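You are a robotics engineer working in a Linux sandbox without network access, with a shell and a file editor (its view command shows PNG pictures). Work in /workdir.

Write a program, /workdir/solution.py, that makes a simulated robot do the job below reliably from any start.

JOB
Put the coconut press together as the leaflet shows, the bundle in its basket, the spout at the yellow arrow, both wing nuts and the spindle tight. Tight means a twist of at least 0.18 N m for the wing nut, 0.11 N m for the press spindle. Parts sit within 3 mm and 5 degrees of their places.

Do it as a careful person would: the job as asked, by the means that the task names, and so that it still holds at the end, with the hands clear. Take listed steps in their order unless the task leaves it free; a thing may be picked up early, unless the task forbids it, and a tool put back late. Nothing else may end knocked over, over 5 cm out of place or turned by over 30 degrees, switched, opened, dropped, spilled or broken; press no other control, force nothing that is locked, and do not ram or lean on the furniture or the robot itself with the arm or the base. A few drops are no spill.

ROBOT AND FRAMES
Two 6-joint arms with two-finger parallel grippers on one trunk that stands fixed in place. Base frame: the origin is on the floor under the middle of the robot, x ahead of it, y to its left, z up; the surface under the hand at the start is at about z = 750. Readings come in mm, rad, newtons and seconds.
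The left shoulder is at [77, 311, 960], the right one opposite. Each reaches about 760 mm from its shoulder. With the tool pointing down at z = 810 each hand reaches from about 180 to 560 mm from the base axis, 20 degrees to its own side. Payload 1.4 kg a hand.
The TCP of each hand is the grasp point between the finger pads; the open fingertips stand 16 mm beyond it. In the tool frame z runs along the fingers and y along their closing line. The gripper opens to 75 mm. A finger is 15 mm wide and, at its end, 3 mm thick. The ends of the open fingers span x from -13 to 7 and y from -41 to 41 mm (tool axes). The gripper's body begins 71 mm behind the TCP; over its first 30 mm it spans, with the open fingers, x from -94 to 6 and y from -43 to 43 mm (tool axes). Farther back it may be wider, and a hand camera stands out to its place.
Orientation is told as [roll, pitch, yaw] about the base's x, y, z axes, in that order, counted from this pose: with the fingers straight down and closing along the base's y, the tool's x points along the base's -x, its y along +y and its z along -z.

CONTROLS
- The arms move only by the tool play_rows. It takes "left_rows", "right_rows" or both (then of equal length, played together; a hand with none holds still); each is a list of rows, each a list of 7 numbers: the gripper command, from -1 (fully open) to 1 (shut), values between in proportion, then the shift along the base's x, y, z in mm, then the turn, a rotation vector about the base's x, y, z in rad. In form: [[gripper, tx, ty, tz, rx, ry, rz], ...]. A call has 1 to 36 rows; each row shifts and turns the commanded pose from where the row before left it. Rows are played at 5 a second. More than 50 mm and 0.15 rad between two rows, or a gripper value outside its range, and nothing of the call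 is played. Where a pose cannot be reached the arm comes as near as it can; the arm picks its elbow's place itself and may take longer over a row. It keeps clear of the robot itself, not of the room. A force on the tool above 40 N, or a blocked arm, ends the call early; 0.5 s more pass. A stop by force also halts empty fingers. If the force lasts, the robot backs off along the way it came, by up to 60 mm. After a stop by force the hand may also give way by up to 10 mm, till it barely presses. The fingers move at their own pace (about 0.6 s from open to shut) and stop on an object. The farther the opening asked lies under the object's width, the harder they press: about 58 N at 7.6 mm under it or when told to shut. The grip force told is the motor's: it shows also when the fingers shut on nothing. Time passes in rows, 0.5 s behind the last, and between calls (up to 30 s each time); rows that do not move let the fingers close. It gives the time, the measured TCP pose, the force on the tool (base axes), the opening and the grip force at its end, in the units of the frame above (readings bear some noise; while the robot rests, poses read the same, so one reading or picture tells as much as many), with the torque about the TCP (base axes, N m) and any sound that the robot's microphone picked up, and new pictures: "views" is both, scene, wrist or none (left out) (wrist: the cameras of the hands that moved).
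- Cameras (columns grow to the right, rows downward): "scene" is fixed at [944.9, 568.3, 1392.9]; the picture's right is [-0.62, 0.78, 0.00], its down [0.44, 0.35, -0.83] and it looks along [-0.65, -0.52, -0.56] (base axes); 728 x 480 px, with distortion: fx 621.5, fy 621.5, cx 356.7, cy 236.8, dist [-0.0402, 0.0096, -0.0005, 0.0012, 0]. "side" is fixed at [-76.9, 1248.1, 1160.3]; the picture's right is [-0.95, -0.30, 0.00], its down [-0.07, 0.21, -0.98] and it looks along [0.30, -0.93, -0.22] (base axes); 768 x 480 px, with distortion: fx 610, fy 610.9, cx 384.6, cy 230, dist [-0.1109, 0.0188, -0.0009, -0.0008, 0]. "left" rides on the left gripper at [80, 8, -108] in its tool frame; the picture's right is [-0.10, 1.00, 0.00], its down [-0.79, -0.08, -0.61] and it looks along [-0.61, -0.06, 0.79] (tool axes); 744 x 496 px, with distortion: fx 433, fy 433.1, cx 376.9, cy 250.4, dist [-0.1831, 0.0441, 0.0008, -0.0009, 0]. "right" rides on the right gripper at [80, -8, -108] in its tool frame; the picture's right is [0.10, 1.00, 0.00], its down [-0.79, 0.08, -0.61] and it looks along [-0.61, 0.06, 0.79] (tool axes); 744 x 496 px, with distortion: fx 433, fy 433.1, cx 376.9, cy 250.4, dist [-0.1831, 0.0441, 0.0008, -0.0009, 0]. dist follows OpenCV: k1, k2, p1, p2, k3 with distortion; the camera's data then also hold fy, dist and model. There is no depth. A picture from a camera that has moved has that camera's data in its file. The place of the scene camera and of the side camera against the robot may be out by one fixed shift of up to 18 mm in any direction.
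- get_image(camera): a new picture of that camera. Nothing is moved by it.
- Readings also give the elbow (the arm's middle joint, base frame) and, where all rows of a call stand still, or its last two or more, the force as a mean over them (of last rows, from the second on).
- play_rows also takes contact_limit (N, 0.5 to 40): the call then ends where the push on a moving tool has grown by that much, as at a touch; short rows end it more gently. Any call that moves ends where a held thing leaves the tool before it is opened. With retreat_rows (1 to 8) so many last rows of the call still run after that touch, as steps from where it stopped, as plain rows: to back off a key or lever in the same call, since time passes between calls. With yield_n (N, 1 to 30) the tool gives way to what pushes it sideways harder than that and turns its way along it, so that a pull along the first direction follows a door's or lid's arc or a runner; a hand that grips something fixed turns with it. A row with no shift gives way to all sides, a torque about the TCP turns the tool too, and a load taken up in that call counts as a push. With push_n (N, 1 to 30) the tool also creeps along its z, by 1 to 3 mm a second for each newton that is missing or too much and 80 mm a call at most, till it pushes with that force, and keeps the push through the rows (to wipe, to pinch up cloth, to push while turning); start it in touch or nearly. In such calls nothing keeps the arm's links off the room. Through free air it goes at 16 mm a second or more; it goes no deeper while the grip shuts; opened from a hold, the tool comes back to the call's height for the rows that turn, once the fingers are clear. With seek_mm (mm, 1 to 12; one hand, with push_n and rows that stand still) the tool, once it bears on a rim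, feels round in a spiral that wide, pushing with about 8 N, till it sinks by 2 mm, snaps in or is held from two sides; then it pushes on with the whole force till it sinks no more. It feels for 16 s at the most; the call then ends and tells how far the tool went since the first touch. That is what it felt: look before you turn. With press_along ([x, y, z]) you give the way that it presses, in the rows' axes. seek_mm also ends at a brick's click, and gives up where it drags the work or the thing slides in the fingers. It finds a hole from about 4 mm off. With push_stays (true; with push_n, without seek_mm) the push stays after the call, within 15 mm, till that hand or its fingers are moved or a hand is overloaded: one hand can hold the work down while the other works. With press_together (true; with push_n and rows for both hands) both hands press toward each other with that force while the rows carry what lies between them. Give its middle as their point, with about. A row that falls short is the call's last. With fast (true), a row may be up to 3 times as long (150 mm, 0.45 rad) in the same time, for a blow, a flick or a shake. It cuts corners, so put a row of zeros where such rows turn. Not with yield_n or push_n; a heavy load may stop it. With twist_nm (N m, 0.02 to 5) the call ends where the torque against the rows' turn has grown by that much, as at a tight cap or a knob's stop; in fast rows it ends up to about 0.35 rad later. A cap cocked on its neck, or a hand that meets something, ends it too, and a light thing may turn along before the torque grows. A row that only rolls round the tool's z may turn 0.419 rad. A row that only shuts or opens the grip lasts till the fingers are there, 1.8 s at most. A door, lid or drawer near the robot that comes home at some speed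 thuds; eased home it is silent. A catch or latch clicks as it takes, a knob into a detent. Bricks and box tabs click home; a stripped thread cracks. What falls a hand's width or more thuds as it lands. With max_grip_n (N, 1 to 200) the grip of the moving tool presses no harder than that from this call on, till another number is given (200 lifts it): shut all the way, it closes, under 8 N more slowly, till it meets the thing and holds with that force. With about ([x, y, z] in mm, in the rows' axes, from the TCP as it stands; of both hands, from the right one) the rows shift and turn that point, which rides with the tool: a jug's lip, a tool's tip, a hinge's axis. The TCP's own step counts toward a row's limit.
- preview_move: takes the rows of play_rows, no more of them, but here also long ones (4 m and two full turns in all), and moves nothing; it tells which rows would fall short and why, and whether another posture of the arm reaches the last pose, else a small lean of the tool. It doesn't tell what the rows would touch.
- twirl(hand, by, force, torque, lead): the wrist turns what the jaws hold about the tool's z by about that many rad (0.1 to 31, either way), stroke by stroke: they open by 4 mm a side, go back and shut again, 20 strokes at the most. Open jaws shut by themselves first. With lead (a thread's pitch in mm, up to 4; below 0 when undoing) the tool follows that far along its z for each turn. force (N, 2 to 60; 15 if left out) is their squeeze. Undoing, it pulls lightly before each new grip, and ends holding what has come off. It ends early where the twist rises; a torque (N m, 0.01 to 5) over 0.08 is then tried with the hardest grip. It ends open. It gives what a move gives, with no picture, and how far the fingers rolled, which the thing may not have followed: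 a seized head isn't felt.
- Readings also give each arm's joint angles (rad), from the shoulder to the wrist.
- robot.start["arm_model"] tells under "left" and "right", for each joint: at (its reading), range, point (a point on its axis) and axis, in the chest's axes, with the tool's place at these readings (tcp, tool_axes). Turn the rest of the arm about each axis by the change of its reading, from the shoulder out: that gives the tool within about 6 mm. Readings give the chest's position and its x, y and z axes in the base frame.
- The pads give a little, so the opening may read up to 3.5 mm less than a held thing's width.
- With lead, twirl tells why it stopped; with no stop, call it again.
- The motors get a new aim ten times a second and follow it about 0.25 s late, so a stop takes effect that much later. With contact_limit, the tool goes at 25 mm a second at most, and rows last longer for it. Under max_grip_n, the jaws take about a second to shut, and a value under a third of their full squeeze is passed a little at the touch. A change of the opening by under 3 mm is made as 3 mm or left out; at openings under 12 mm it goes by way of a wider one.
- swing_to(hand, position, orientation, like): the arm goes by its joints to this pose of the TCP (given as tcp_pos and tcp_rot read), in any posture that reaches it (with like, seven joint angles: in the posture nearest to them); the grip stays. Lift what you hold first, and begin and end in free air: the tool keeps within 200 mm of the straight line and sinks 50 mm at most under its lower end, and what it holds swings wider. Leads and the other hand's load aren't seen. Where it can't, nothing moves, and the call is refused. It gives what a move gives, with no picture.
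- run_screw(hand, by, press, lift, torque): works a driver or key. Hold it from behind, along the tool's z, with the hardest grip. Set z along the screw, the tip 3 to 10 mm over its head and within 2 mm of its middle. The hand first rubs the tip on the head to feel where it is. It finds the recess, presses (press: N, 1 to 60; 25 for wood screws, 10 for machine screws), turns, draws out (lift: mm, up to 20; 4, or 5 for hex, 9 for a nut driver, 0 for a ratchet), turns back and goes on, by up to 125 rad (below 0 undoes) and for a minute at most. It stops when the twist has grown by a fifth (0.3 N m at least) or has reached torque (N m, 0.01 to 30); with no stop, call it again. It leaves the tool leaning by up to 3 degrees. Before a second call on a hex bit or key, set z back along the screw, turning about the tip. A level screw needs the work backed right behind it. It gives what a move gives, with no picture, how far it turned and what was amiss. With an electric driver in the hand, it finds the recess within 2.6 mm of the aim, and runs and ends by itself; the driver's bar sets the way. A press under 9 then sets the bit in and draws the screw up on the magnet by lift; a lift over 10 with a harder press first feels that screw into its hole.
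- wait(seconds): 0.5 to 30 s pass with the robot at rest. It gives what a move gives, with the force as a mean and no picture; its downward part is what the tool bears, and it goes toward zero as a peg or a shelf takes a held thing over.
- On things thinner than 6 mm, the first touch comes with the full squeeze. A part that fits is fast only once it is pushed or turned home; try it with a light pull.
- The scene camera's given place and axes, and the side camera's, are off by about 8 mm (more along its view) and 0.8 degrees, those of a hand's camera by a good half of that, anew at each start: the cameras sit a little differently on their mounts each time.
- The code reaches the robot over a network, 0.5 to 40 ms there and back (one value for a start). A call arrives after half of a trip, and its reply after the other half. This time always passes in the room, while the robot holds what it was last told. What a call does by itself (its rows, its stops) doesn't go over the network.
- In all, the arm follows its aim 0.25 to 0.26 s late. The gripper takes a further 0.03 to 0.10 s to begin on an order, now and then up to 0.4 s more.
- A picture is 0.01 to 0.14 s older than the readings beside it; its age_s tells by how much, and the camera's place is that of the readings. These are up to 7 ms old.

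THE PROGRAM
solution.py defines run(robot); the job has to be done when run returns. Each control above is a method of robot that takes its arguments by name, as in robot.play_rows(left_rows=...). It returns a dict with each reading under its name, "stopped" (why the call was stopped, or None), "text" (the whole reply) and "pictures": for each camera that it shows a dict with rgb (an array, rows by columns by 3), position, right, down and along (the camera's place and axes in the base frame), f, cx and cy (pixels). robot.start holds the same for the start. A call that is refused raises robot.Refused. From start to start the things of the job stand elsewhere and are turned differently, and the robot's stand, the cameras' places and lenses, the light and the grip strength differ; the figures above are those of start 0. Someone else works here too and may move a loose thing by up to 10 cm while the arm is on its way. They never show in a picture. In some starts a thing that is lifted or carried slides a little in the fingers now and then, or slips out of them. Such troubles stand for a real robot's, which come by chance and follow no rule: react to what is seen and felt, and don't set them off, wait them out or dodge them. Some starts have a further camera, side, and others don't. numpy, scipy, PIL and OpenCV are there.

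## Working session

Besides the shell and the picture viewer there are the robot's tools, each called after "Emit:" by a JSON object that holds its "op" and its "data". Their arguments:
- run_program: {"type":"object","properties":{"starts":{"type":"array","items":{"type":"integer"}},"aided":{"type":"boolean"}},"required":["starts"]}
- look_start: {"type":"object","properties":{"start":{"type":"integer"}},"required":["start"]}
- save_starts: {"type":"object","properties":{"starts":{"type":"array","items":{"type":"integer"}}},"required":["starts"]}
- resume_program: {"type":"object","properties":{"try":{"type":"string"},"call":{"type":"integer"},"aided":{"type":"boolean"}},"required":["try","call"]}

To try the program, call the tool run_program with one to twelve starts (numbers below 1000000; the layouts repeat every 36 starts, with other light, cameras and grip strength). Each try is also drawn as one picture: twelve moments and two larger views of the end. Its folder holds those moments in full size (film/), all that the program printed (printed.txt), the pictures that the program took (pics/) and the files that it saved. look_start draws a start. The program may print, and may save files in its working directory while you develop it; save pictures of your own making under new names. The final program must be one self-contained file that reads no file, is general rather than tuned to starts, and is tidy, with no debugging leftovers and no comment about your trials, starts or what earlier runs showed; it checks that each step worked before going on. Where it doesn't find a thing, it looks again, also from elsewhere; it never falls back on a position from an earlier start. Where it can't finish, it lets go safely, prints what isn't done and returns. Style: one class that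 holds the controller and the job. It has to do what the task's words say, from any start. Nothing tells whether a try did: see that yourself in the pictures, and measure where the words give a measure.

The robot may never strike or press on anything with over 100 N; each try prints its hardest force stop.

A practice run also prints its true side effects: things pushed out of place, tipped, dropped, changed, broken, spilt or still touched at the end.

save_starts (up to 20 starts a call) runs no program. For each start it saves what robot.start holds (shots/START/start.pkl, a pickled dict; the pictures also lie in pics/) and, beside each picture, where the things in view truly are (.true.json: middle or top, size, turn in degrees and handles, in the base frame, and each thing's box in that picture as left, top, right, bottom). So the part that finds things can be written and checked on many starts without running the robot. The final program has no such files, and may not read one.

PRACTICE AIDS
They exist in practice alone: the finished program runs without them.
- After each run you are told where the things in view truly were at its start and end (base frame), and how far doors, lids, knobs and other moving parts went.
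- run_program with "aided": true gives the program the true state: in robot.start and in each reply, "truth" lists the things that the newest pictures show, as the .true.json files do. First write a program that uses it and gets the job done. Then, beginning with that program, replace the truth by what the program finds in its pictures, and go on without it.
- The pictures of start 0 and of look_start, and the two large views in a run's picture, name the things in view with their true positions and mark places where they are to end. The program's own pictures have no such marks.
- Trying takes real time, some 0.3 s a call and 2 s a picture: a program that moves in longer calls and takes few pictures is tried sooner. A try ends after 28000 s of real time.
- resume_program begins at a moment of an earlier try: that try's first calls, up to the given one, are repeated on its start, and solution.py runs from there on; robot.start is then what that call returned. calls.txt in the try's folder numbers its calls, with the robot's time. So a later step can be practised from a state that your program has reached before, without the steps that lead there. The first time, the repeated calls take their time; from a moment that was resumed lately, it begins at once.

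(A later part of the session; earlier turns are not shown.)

View /workdir/tmp/run041_before_after.png

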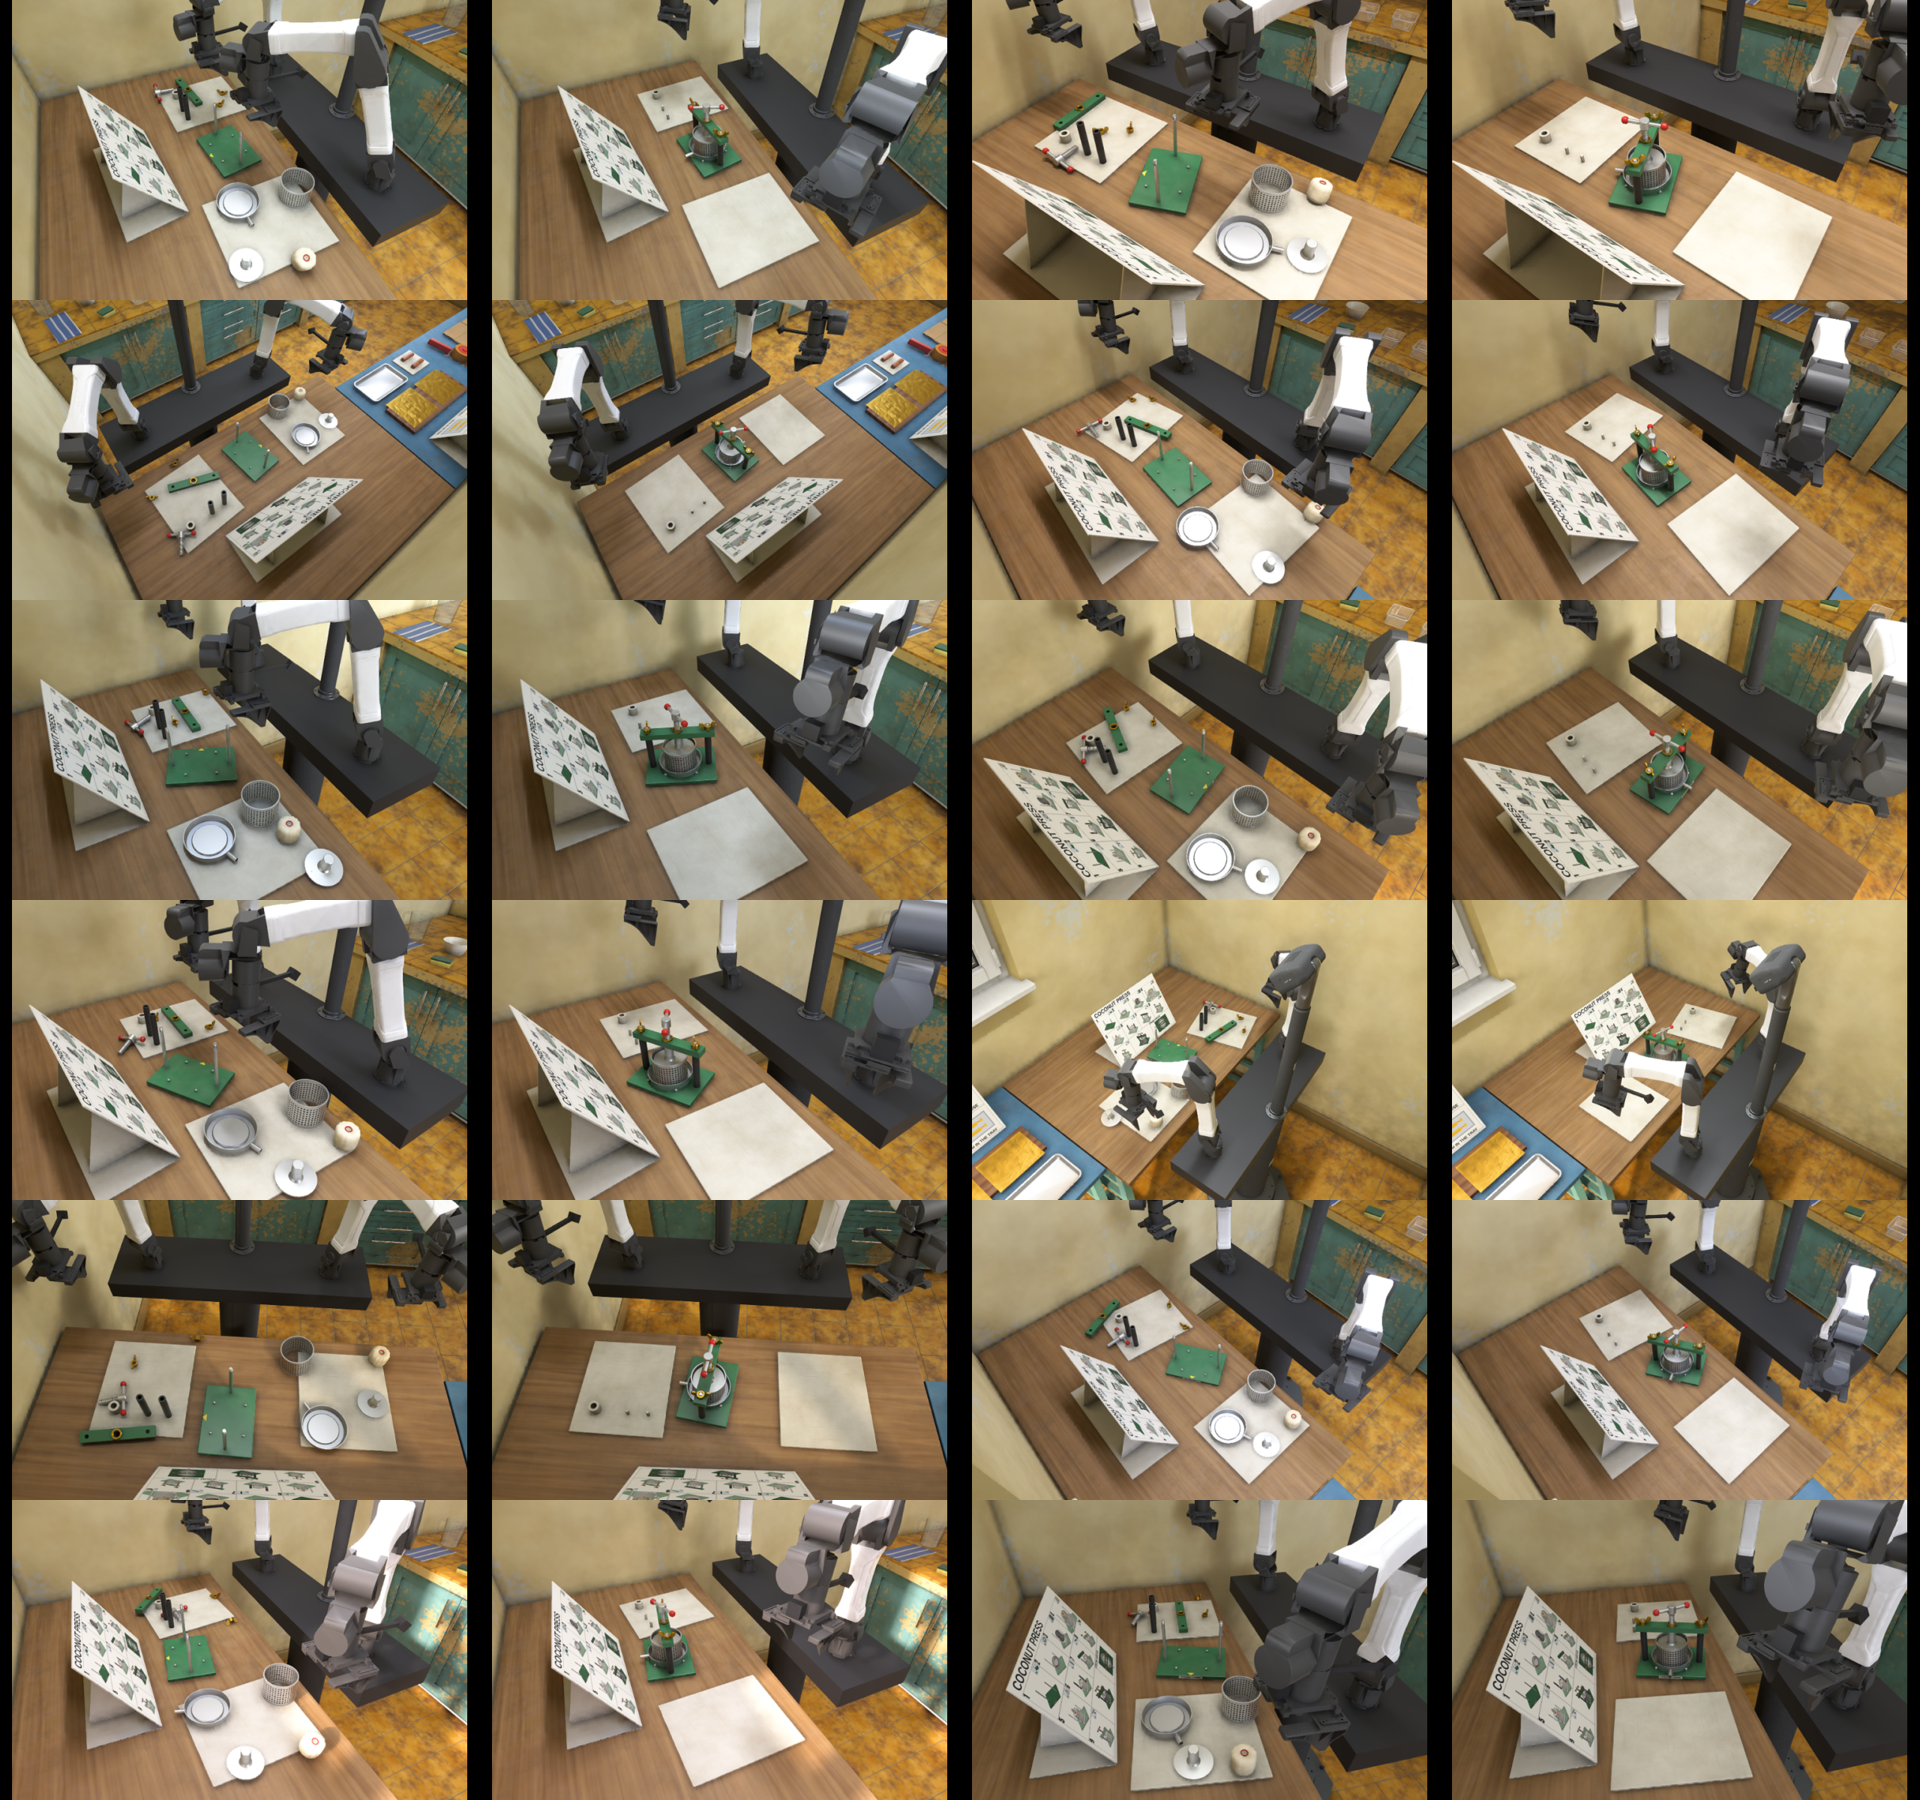

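Emit:
{"op": "run_program", "data": {"starts": [144,145,146,147,148,149,150,151,152,153,154,155]}}

```text
start 144: the program ran to its end; ended at 1370 s after 784 calls; force stops 0; side effects: none; picture: runs/042_start144/film.png
truly, at the start (base frame, mm): press base middle [390.0, 26.0, 830.0], turned 18.0 degrees; spouted drip pan middle [469.0, 241.0, 770.0], turned -70.0 degrees; punched press basket middle [294.0, 282.0, 795.0], turned 101.0 degrees; grated coconut bundle middle [225.0, 395.0, 784.0], turned -132.0 degrees; pressing plate middle [405.0, 471.0, 783.0], turned 98.0 degrees; spacer tube middle [461.0, -179.0, 815.0], turned -83.0 degrees; spacer tube middle [469.0, -239.0, 815.0], turned -83.0 degrees; cross beam middle [527.0, -202.0, 770.0], turned -79.0 degrees; wing nut middle [269.0, -248.0, 770.0], turned -149.0 degrees; wing nut middle [280.0, -373.0, 770.0], turned 165.0 degrees; press spindle middle [454.0, -357.0, 769.0], turned 51.0 degrees; coconut press parts board middle [383.0, -275.0, 769.0], turned -83.0 degrees; coconut press parts board middle [384.0, 326.0, 754.0], turned -86.0 degrees; coconut press leaflet middle [700.0, 16.0, 883.0], turned -90.0 degrees
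truly, at the end (base frame, mm): press base middle [390.0, 26.0, 830.0], turned 18.0 degrees; spouted drip pan middle [395.0, 14.0, 777.0], turned 18.0 degrees; punched press basket middle [391.0, 26.0, 806.0], turned 139.0 degrees; grated coconut bundle middle [391.0, 27.0, 800.0], turned 151.0 degrees; pressing plate middle [391.0, 26.0, 851.0], turned 90.0 degrees; spacer tube middle [471.0, 53.0, 822.0], turned -62.0 degrees; spacer tube middle [310.0, 0.0, 822.0], turned -142.0 degrees; cross beam middle [390.0, 27.0, 891.0], turned -162.0 degrees; wing nut middle [309.0, -1.0, 909.0], turned -90.0 degrees; wing nut middle [471.0, 53.0, 909.0], turned -91.0 degrees; press spindle middle [390.0, 27.0, 919.0], turned 108.0 degrees; coconut press parts board middle [384.0, 326.0, 754.0], turned -86.0 degrees; coconut press parts board middle [383.0, -275.0, 769.0], turned -83.0 degrees
The press is together and tight.

start 145: the program ran to its end; ended at 1223 s after 671 calls; force stops 0; side effects: none; picture: runs/042_start145/film.png
truly, at the start (base frame, mm): press base middle [356.0, -33.0, 830.0], turned -84.0 degrees; spouted drip pan middle [407.0, 287.0, 770.0], turned -151.0 degrees; punched press basket middle [273.0, 178.0, 795.0], turned -81.0 degrees; grated coconut bundle middle [243.0, 351.0, 784.0], turned -161.0 degrees; pressing plate middle [339.0, 398.0, 783.0], turned -81.0 degrees; spacer tube middle [417.0, -247.0, 815.0], turned -92.0 degrees; spacer tube middle [415.0, -307.0, 815.0], turned -92.0 degrees; cross beam middle [230.0, -457.0, 770.0], turned -172.0 degrees; wing nut middle [293.0, -266.0, 770.0], turned 88.0 degrees; wing nut middle [183.0, -366.0, 770.0], turned 52.0 degrees; press spindle middle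 [484.0, -303.0, 766.0], turned -68.0 degrees; coconut press parts board middle [324.0, -328.0, 769.0], turned -92.0 degrees; coconut press parts board middle [337.0, 315.0, 754.0], turned -81.0 degrees; coconut press leaflet middle [650.0, 17.0, 883.0], turned -92.0 degrees
truly, at the end (base frame, mm): press base middle [356.0, -33.0, 830.0], turned -85.0 degrees; spouted drip pan middle [343.0, -35.0, 777.0], turned -84.0 degrees; punched press basket middle [355.0, -33.0, 806.0], turned 175.0 degrees; grated coconut bundle middle [356.0, -33.0, 800.0], turned 94.0 degrees; pressing plate middle [356.0, -32.0, 851.0], turned -9.0 degrees; spacer tube middle [364.0, -118.0, 822.0], turned -160.0 degrees; spacer tube middle [348.0, 52.0, 822.0], turned -161.0 degrees; cross beam middle [356.0, -33.0, 891.0], turned -85.0 degrees; wing nut middle [364.0, -118.0, 909.0], turned 136.0 degrees; wing nut middle [347.0, 51.0, 909.0], turned 135.0 degrees; press spindle middle [356.0, -33.0, 919.0], turned 66.0 degrees; coconut press parts board middle [324.0, -328.0, 769.0], turned -92.0 degrees; coconut press parts board middle [337.0, 315.0, 754.0], turned -81.0 degrees
The press is together and tight.

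start 146: the program ran to its end; ended at 1319 s after 746 calls; force stops 0; side effects: none; picture: runs/042_start146/film.png
truly, at the start (base frame, mm): press base middle [359.0, 69.0, 830.0], turned -83.0 degrees; spouted drip pan middle [485.0, 296.0, 770.0], turned 103.0 degrees; punched press basket middle [304.0, 307.0, 795.0], turned -1.0 degrees; grated coconut bundle middle [248.0, 463.0, 784.0], turned -13.0 degrees; pressing plate middle [421.0, 532.0, 783.0], turned -96.0 degrees; spacer tube middle [498.0, -120.0, 815.0], turned -89.0 degrees; spacer tube middle [499.0, -180.0, 815.0], turned -89.0 degrees; cross beam middle [394.0, -206.0, 770.0], turned -89.0 degrees; wing nut middle [292.0, -166.0, 770.0], turned -170.0 degrees; wing nut middle [319.0, -275.0, 770.0], turned -154.0 degrees; press spindle middle [519.0, -250.0, 769.0], turned 80.0 degrees; coconut press parts board middle [397.0, 392.0, 754.0], turned -93.0 degrees; coconut press parts board middle [409.0, -206.0, 769.0], turned -89.0 degrees; coconut press leaflet middle [702.0, 120.0, 883.0], turned -89.0 degrees
truly, at the end (base frame, mm): press base middle [359.0, 69.0, 830.0], turned -83.0 degrees; spouted drip pan middle [347.0, 69.0, 777.0], turned -84.0 degrees; punched press basket middle [358.0, 69.0, 806.0], turned -69.0 degrees; grated coconut bundle middle [359.0, 70.0, 800.0], turned 3.0 degrees; pressing plate middle [359.0, 70.0, 851.0], turned 0.0 degrees; spacer tube middle [370.0, -15.0, 822.0], turned -141.0 degrees; spacer tube middle [350.0, 154.0, 822.0], turned -94.0 degrees; cross beam middle [359.0, 69.0, 891.0], turned -84.0 degrees; wing nut middle [350.0, 154.0, 909.0], turned 106.0 degrees; wing nut middle [369.0, -15.0, 909.0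], turned -103.0 degrees; press spindle middle [359.0, 69.0, 919.0], turned 97.0 degrees; coconut press parts board middle [397.0, 392.0, 754.0], turned -93.0 degrees; coconut press parts board middle [409.0, -206.0, 769.0], turned -89.0 degrees
The press is together and tight.

start 147: the program ran to its end; ended at 1428 s after 808 calls; force stops 0; side effects: none; picture: runs/042_start147/film.png
truly, at the start (base frame, mm): press base middle [468.0, -100.0, 830.0], turned -36.0 degrees; spouted drip pan middle [497.0, 121.0, 770.0], turned 84.0 degrees; punched press basket middle [331.0, 163.0, 795.0], turned 96.0 degrees; grated coconut bundle middle [320.0, 303.0, 784.0], turned 12.0 degrees; pressing plate middle [466.0, 317.0, 783.0], turned 85.0 degrees; spacer tube middle [506.0, -302.0, 815.0], turned -93.0 degrees; spacer tube middle [504.0, -362.0, 815.0], turned -93.0 degrees; cross beam middle [397.0, -382.0, 770.0], turned -93.0 degrees; wing nut middle [283.0, -274.0, 770.0], turned 71.0 degrees; wing nut middle [328.0, -476.0, 770.0], turned 71.0 degrees; press spindle middle [432.0, -524.0, 766.0], turned 119.0 degrees; coconut press parts board middle [427.0, 192.0, 754.0], turned -92.0 degrees; coconut press parts board middle [412.0, -383.0, 769.0], turned -93.0 degrees
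truly, at the end (base frame, mm): press base middle [468.0, -100.0, 830.0], turned -36.0 degrees; spouted drip pan middle [462.0, -110.0, 777.0], turned -36.0 degrees; punched press basket middle [470.0, -100.0, 806.0], turned -23.0 degrees; grated coconut bundle middle [468.0, -101.0, 800.0], turned 29.0 degrees; pressing plate middle [470.0, -100.0, 851.0], turned 36.0 degrees; spacer tube middle [400.0, -50.0, 822.0], turned -71.0 degrees; spacer tube middle [538.0, -150.0, 822.0], turned -37.0 degrees; cross beam middle [468.0, -100.0, 891.0], turned -36.0 degrees; wing nut middle [400.0, -50.0, 909.0], turned 6.0 degrees; wing nut middle [537.0, -150.0, 909.0], turned 58.0 degrees; press spindle middle [468.0, -100.0, 919.0], turned 84.0 degrees; coconut press parts board middle [412.0, -383.0, 769.0], turned -93.0 degrees; coconut press parts board middle [427.0, 192.0, 754.0], turned -92.0 degrees
The press is together and tight.

start 148: the program ran to its end; ended at 1531 s after 875 calls; force stops 0; side effects: none; picture: runs/042_start148/film.png
truly, at the start (base frame, mm): press base middle [419.0, -40.0, 830.0], turned -174.0 degrees; spouted drip pan middle [458.0, 176.0, 770.0], turned 67.0 degrees; punched press basket middle [259.0, 179.0, 795.0], turned 122.0 degrees; grated coconut bundle middle [221.0, 305.0, 784.0], turned 164.0 degrees; pressing plate middle [384.0, 346.0, 783.0], turned -91.0 degrees; spacer tube middle [502.0, -280.0, 815.0], turned -96.0 degrees; spacer tube middle [495.0, -340.0, 815.0], turned -96.0 degrees; cross beam middle [388.0, -353.0, 770.0], turned -96.0 degrees; wing nut middle [275.0, -265.0, 770.0], turned -9.0 degrees; wing nut middle [273.0, -337.0, 770.0], turned -27.0 degrees; press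 spindle middle [510.0, -440.0, 768.0], turned -6.0 degrees; coconut press parts board middle [368.0, 264.0, 754.0], turned -91.0 degrees; coconut press parts board middle [403.0, -354.0, 769.0], turned -96.0 degrees; narrow steel tray middle [410.0, 783.0, 761.0], turned -90.0 degrees
truly, at the end (base frame, mm): press base middle [419.0, -40.0, 830.0], turned -174.0 degrees; spouted drip pan middle [419.0, -27.0, 777.0], turned -175.0 degrees; punched press basket middle [419.0, -40.0, 806.0], turned 151.0 degrees; grated coconut bundle middle [417.0, -39.0, 800.0], turned 40.0 degrees; pressing plate middle [420.0, -39.0, 851.0], turned -62.0 degrees; spacer tube middle [504.0, -31.0, 822.0], turned -41.0 degrees; spacer tube middle [335.0, -47.0, 822.0], turned -8.0 degrees; cross beam middle [419.0, -39.0, 891.0], turned 6.0 degrees; wing nut middle [335.0, -48.0, 909.0], turned 133.0 degrees; wing nut middle [504.0, -32.0, 909.0], turned -78.0 degrees; press spindle middle [419.0, -39.0, 919.0], turned 65.0 degrees; coconut press parts board middle [403.0, -354.0, 769.0], turned -96.0 degrees; coconut press parts board middle [369.0, 264.0, 754.0], turned -91.0 degrees
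The press is together and tight.

start 149: the program ran to its end; ended at 1459 s after 845 calls; force stops 0; side effects: none; picture: runs/042_start149/film.png
truly, at the start (base frame, mm): press base middle [478.0, 78.0, 830.0], turned 177.0 degrees; spouted drip pan middle [539.0, 349.0, 770.0], turned -158.0 degrees; punched press basket middle [343.0, 319.0, 795.0], turned 38.0 degrees; grated coconut bundle middle [325.0, 490.0, 784.0], turned 78.0 degrees; pressing plate middle [517.0, 503.0, 783.0], turned 95.0 degrees; spacer tube middle [571.0, -106.0, 815.0], turned -91.0 degrees; spacer tube middle [570.0, -166.0, 815.0], turned -91.0 degrees; cross beam middle [381.0, -318.0, 770.0], turned -168.0 degrees; wing nut middle [300.0, -119.0, 760.0], turned 76.0 degrees; wing nut middle [343.0, -224.0, 770.0], turned 173.0 degrees; press spindle middle [514.0, -299.0, 769.0], turned 131.0 degrees; coconut press parts board middle [479.0, -189.0, 769.0], turned -91.0 degrees; coconut press parts board middle [472.0, 386.0, 754.0], turned -88.0 degrees
truly, at the end (base frame, mm): press base middle [478.0, 78.0, 830.0], turned 177.0 degrees; spouted drip pan middle [478.0, 91.0, 777.0], turned 177.0 degrees; punched press basket middle [477.0, 79.0, 806.0], turned -36.0 degrees; grated coconut bundle middle [479.0, 79.0, 800.0], turned 134.0 degrees; pressing plate middle [478.0, 79.0, 851.0], turned 45.0 degrees; spacer tube middle [394.0, 84.0, 822.0], turned -130.0 degrees; spacer tube middle [564.0, 73.0, 822.0], turned -16.0 degrees; cross beam middle [479.0, 78.0, 891.0], turned 176.0 degrees; wing nut middle [563.0, 73.0, 909.0], turned -56.0 degrees; wing nut middle [394.0, 83.0, 909.0], turned -114.0 degrees; press spindle middle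 [479.0, 78.0, 919.0], turned 117.0 degrees; coconut press parts board middle [472.0, 386.0, 754.0], turned -88.0 degrees; coconut press parts board middle [482.0, -186.0, 769.0], turned -91.0 degrees
The press is together and tight.

start 150: the program ran to its end; ended at 1469 s after 824 calls; force stops 0; side effects: none; picture: runs/042_start150/film.png
truly, at the start (base frame, mm): press base middle [437.0, -115.0, 830.0], turned -57.0 degrees; spouted drip pan middle [519.0, 136.0, 770.0], turned -160.0 degrees; punched press basket middle [318.0, 114.0, 795.0], turned 10.0 degrees; grated coconut bundle middle [307.0, 282.0, 784.0], turned 174.0 degrees; pressing plate middle [529.0, 294.0, 783.0], turned 83.0 degrees; spacer tube middle [518.0, -338.0, 815.0], turned -90.0 degrees; spacer tube middle [519.0, -398.0, 815.0], turned -90.0 degrees; cross beam middle [448.0, -436.0, 770.0], turned 109.0 degrees; wing nut middle [263.0, -370.0, 762.0], turned -97.0 degrees; wing nut middle [354.0, -462.0, 770.0], turned 7.0 degrees; press spindle middle [578.0, -531.0, 767.0], turned 126.0 degrees; coconut press parts board middle [453.0, 174.0, 754.0], turned -90.0 degrees; coconut press parts board middle [429.0, -423.0, 769.0], turned -90.0 degrees
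truly, at the end (base frame, mm): press base middle [437.0, -115.0, 830.0], turned -57.0 degrees; spouted drip pan middle [427.0, -122.0, 777.0], turned -57.0 degrees; punched press basket middle [436.0, -115.0, 806.0], turned -58.0 degrees; grated coconut bundle middle [437.0, -115.0, 800.0], turned -137.0 degrees; pressing plate middle [438.0, -114.0, 851.0], turned 138.0 degrees; spacer tube middle [484.0, -186.0, 822.0], turned -121.0 degrees; spacer tube middle [392.0, -43.0, 822.0], turned 1.0 degrees; cross beam middle [437.0, -114.0, 891.0], turned 123.0 degrees; wing nut middle [391.0, -43.0, 909.0], turned 43.0 degrees; wing nut middle [483.0, -186.0, 909.0], turned 34.0 degrees; press spindle middle [437.0, -114.0, 919.0], turned 94.0 degrees; coconut press parts board middle [429.0, -423.0, 769.0], turned -90.0 degrees; coconut press parts board middle [454.0, 174.0, 754.0], turned -90.0 degrees
The press is together and tight.

start 151: the program ran to its end; ended at 1530 s after 877 calls; force stops 0; side effects: none; picture: runs/042_start151/film.png
truly, at the start (base frame, mm): press base middle [498.0, 36.0, 830.0], turned -50.0 degrees; spouted drip pan middle [507.0, 264.0, 770.0], turned -78.0 degrees; punched press basket middle [284.0, 191.0, 792.0], turned -98.0 degrees; grated coconut bundle middle [291.0, 393.0, 784.0], turned 130.0 degrees; pressing plate middle [451.0, 474.0, 783.0], turned 11.0 degrees; spacer tube middle [502.0, -193.0, 815.0], turned -89.0 degrees; spacer tube middle [503.0, -253.0, 815.0], turned -89.0 degrees; cross beam middle [399.0, -280.0, 770.0], turned -89.0 degrees; wing nut middle [340.0, -317.0, 770.0], turned -149.0 degrees; wing nut middle [298.0, -388.0, 770.0], turned 67.0 degrees; press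 spindle middle [582.0, -382.0, 766.0], turned -117.0 degrees; coconut press parts board middle [414.0, -279.0, 769.0], turned -89.0 degrees; coconut press parts board middle [422.0, 332.0, 754.0], turned -90.0 degrees
truly, at the end (base frame, mm): press base middle [498.0, 36.0, 830.0], turned -50.0 degrees; spouted drip pan middle [489.0, 27.0, 777.0], turned -49.0 degrees; punched press basket middle [498.0, 36.0, 806.0], turned 7.0 degrees; grated coconut bundle middle [496.0, 35.0, 800.0], turned -47.0 degrees; pressing plate middle [497.0, 38.0, 851.0], turned -56.0 degrees; spacer tube middle [553.0, -29.0, 822.0], turned -44.0 degrees; spacer tube middle [443.0, 102.0, 822.0], turned -145.0 degrees; cross beam middle [497.0, 37.0, 891.0], turned -50.0 degrees; wing nut middle [552.0, -29.0, 909.0], turned -107.0 degrees; wing nut middle [443.0, 101.0, 909.0], turned 170.0 degrees; press spindle middle [497.0, 37.0, 919.0], turned 160.0 degrees; coconut press parts board middle [422.0, 332.0, 754.0], turned -90.0 degrees; coconut press parts board middle [414.0, -279.0, 769.0], turned -89.0 degrees
The press is together and tight.

start 152: the program ran to its end; ended at 228 s after 85 calls; force stops 0; side effects: none; picture: runs/042_start152/film.png
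truly, at the start (base frame, mm): press base middle [513.0, 92.0, 830.0], turned 40.0 degrees; spouted drip pan middle [621.0, 351.0, 770.0], turned 116.0 degrees; punched press basket middle [385.0, 314.0, 795.0], turned -78.0 degrees; grated coconut bundle middle [395.0, 478.0, 784.0], turned -51.0 degrees; pressing plate middle [509.0, 516.0, 783.0], turned -165.0 degrees; spacer tube middle [631.0, -125.0, 815.0], turned -86.0 degrees; spacer tube middle [635.0, -185.0, 815.0], turned -86.0 degrees; cross beam middle [513.0, -317.0, 770.0], turned -94.0 degrees; wing nut middle [478.0, -163.0, 770.0], turned 61.0 degrees; wing nut middle [364.0, -210.0, 762.0], turned 117.0 degrees; press spindle middle [596.0, -355.0, 765.0], turned -92.0 degrees; coconut press parts board middle [521.0, 409.0, 754.0], turned -86.0 degrees; coconut press parts board middle [547.0, -217.0, 769.0], turned -86.0 degrees
truly, at the end (base frame, mm): press base middle [513.0, 92.0, 830.0], turned 40.0 degrees; spouted drip pan middle [621.0, 351.0, 770.0], turned 116.0 degrees; punched press basket middle [385.0, 314.0, 795.0], turned -78.0 degrees; grated coconut bundle middle [395.0, 478.0, 784.0], turned -51.0 degrees; pressing plate middle [509.0, 516.0, 783.0], turned -165.0 degrees; spacer tube middle [631.0, -125.0, 815.0], turned -86.0 degrees; spacer tube middle [635.0, -185.0, 815.0], turned -86.0 degrees; cross beam middle [513.0, -317.0, 770.0], turned -94.0 degrees; wing nut middle [478.0, -163.0, 770.0], turned 61.0 degrees; wing nut middle [364.0, -210.0, 762.0], turned 117.0 degrees; press spindle middle [596.0, -355.0, 765.0], turned -92.0 degrees; coconut press parts board middle [521.0, 409.0, 754.0], turned -86.0 degrees; coconut press parts board middle [547.0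, -217.0, 769.0], turned -86.0 degrees
Stopped because the pan is nowhere to be seen.
Not done: pan, basket, bundle, plate, first tube, second tube, beam, first nut, second nut, spindle.

start 153: the program ran to its end; ended at 1458 s after 846 calls; force stops 1, the hardest at 40 N; side effects: none; picture: runs/042_start153/film.png
truly, at the start (base frame, mm): press base middle [414.0, -5.0, 830.0], turned -175.0 degrees; spouted drip pan middle [519.0, 238.0, 770.0], turned -155.0 degrees; punched press basket middle [335.0, 163.0, 795.0], turned -122.0 degrees; grated coconut bundle middle [295.0, 406.0, 782.0], turned 146.0 degrees; pressing plate middle [459.0, 354.0, 783.0], turned -85.0 degrees; spacer tube middle [520.0, -266.0, 815.0], turned -98.0 degrees; spacer tube middle [511.0, -325.0, 815.0], turned -98.0 degrees; cross beam middle [267.0, -225.0, 768.0], turned -107.0 degrees; wing nut middle [455.0, -340.0, 770.0], turned 87.0 degrees; wing nut middle [302.0, -388.0, 770.0], turned -15.0 degrees; press spindle middle [552.0, -437.0, 767.0], turned 63.0 degrees; coconut press parts board middle [450.0, 271.0, 754.0], turned -85.0 degrees; coconut press parts board middle [418.0, -337.0, 769.0], turned -98.0 degrees
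truly, at the end (base frame, mm): press base middle [414.0, -5.0, 830.0], turned -175.0 degrees; spouted drip pan middle [413.0, 7.0, 777.0], turned -174.0 degrees; punched press basket middle [413.0, -5.0, 806.0], turned -95.0 degrees; grated coconut bundle middle [414.0, -3.0, 800.0], turned 35.0 degrees; pressing plate middle [414.0, -5.0, 851.0], turned -176.0 degrees; spacer tube middle [499.0, 3.0, 822.0], turned -138.0 degrees; spacer tube middle [330.0, -12.0, 822.0], turned -115.0 degrees; cross beam middle [415.0, -5.0, 891.0], turned -175.0 degrees; wing nut middle [330.0, -12.0, 909.0], turned 74.0 degrees; wing nut middle [499.0, 2.0, 909.0], turned -140.0 degrees; press spindle middle [415.0, -5.0, 919.0], turned 155.0 degrees; coconut press parts board middle [418.0, -337.0, 769.0], turned -98.0 degrees; coconut press parts board middle [450.0, 271.0, 754.0], turned -85.0 degrees
The press is together and tight.

start 154: the program ran to its end; ended at 1546 s after 882 calls; force stops 0; side effects: none; picture: runs/042_start154/film.png
truly, at the start (base frame, mm): press base middle [482.0, -29.0, 830.0], turned -15.0 degrees; spouted drip pan middle [579.0, 242.0, 770.0], turned 62.0 degrees; punched press basket middle [397.0, 217.0, 795.0], turned -60.0 degrees; grated coconut bundle middle [408.0, 368.0, 784.0], turned 113.0 degrees; pressing plate middle [531.0, 397.0, 783.0], turned -83.0 degrees; spacer tube middle [615.0, -226.0, 815.0], turned -90.0 degrees; spacer tube middle [615.0, -286.0, 815.0], turned -90.0 degrees; cross beam middle [436.0, -342.0, 770.0], turned -94.0 degrees; wing nut middle [343.0, -280.0, 760.0], turned 85.0 degrees; wing nut middle [378.0, -366.0, 770.0], turned -106.0 degrees; press spindle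 middle [591.0, -427.0, 769.0], turned 71.0 degrees; coconut press parts board middle [526.0, 314.0, 754.0], turned -83.0 degrees; coconut press parts board middle [525.0, -311.0, 769.0], turned -90.0 degrees
truly, at the end (base frame, mm): press base middle [482.0, -29.0, 830.0], turned -15.0 degrees; spouted drip pan middle [479.0, -40.0, 777.0], turned -15.0 degrees; punched press basket middle [482.0, -28.0, 806.0], turned 59.0 degrees; grated coconut bundle middle [482.0, -29.0, 800.0], turned 114.0 degrees; pressing plate middle [481.0, -29.0, 851.0], turned -106.0 degrees; spacer tube middle [400.0, -7.0, 822.0], turned -120.0 degrees; spacer tube middle [564.0, -51.0, 822.0], turned -136.0 degrees; cross beam middle [481.0, -30.0, 891.0], turned 165.0 degrees; wing nut middle [399.0, -7.0, 909.0], turned -94.0 degrees; wing nut middle [564.0, -51.0, 909.0], turned -99.0 degrees; press spindle middle [481.0, -30.0, 919.0], turned 136.0 degrees; coconut press parts board middle [526.0, 314.0, 754.0], turned -83.0 degrees; coconut press parts board middle [525.0, -311.0, 769.0], turned -90.0 degrees
The press is together and tight.

start 155: the program ran to its end; ended at 1435 s after 825 calls; force stops 0; side effects: none; picture: runs/042_start155/film.png
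truly, at the start (base frame, mm): press base middle [367.0, -18.0, 830.0], turned 77.0 degrees; spouted drip pan middle [451.0, 297.0, 770.0], turned -157.0 degrees; punched press basket middle [269.0, 271.0, 795.0], turned -77.0 degrees; grated coconut bundle middle [239.0, 412.0, 784.0], turned 161.0 degrees; pressing plate middle [393.0, 414.0, 783.0], turned -87.0 degrees; spacer tube middle [459.0, -264.0, 815.0], turned -86.0 degrees; spacer tube middle [463.0, -323.0, 815.0], turned -86.0 degrees; cross beam middle [352.0, -410.0, 770.0], turned 97.0 degrees; wing nut middle [237.0, -349.0, 770.0], turned 164.0 degrees; wing nut middle [267.0, -449.0, 770.0], turned 152.0 degrees; press spindle middle [518.0, -420.0, 768.0], turned -7.0 degrees; coconut press parts board middle [375.0, -354.0, 769.0], turned -86.0 degrees; coconut press parts board middle [383.0, 331.0, 754.0], turned -87.0 degrees; coconut press leaflet middle [700.0, 54.0, 883.0], turned -80.0 degrees
truly, at the end (base frame, mm): press base middle [367.0, -18.0, 830.0], turned 77.0 degrees; spouted drip pan middle [380.0, -20.0, 777.0], turned 75.0 degrees; punched press basket middle [367.0, -17.0, 806.0], turned -128.0 degrees; grated coconut bundle middle [367.0, -16.0, 800.0], turned 61.0 degrees; pressing plate middle [368.0, -18.0, 851.0], turned -117.0 degrees; spacer tube middle [387.0, 65.0, 822.0], turned -160.0 degrees; spacer tube middle [348.0, -100.0, 822.0], turned -143.0 degrees; cross beam middle [367.0, -19.0, 891.0], turned -103.0 degrees; wing nut middle [387.0, 65.0, 909.0], turned -37.0 degrees; wing nut middle [348.0, -101.0, 909.0], turned 85.0 degrees; press spindle middle [367.0, -19.0, 919.0], turned 107.0 degrees; coconut press parts board middle [375.0, -354.0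, 769.0], turned -86.0 degrees; coconut press parts board middle [383.0, 331.0, 754.0], turned -87.0 degrees
The press is together and tight.
```

```bash
cd /workdir; ls runs/042_start152/pics | grep png | tr '\n' ' '; echo; wc -l src/*; grep -n -i "force\b\|stopped" runs/042_start153/calls.txt | head; head -3 runs/042_start153/calls.txt
```

```text
000_left.png 000_right.png 000_scene.png 000_side.png 005_left.png 008_left.png 011_left.png 014_left.png 017_left.png 020_left.png 024_right.png 027_right.png 030_right.png 033_right.png 036_right.png 039_right.png 043_left.png 047_right.png 050_right.png 052_right.png 055_right.png 057_right.png 060_right.png 064_left.png 066_left.png 069_left.png 071_left.png 073_left.png 077_right.png 081_left.png 084_right.png 088_left.png 090_left.png 093_left.png 095_left.png 097_left.png 100_left.png 102_left.png 106_right.png 109_left.png 
   288 src/a_geom.py
   203 src/b_edges.py
   125 src/c_hand.py
   163 src/d_parts.py
   100 src/e_search.py
   154 src/f_belief.py
   146 src/g_move.py
   271 src/h_look.py
   186 src/i_grasp.py
   108 src/j_fit.py
   102 src/k_screw.py
    79 src/l_job.py
  1925 total
1 2.1 s play_rows
2 4.3 s play_rows
3 5.7 s play_rows
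```

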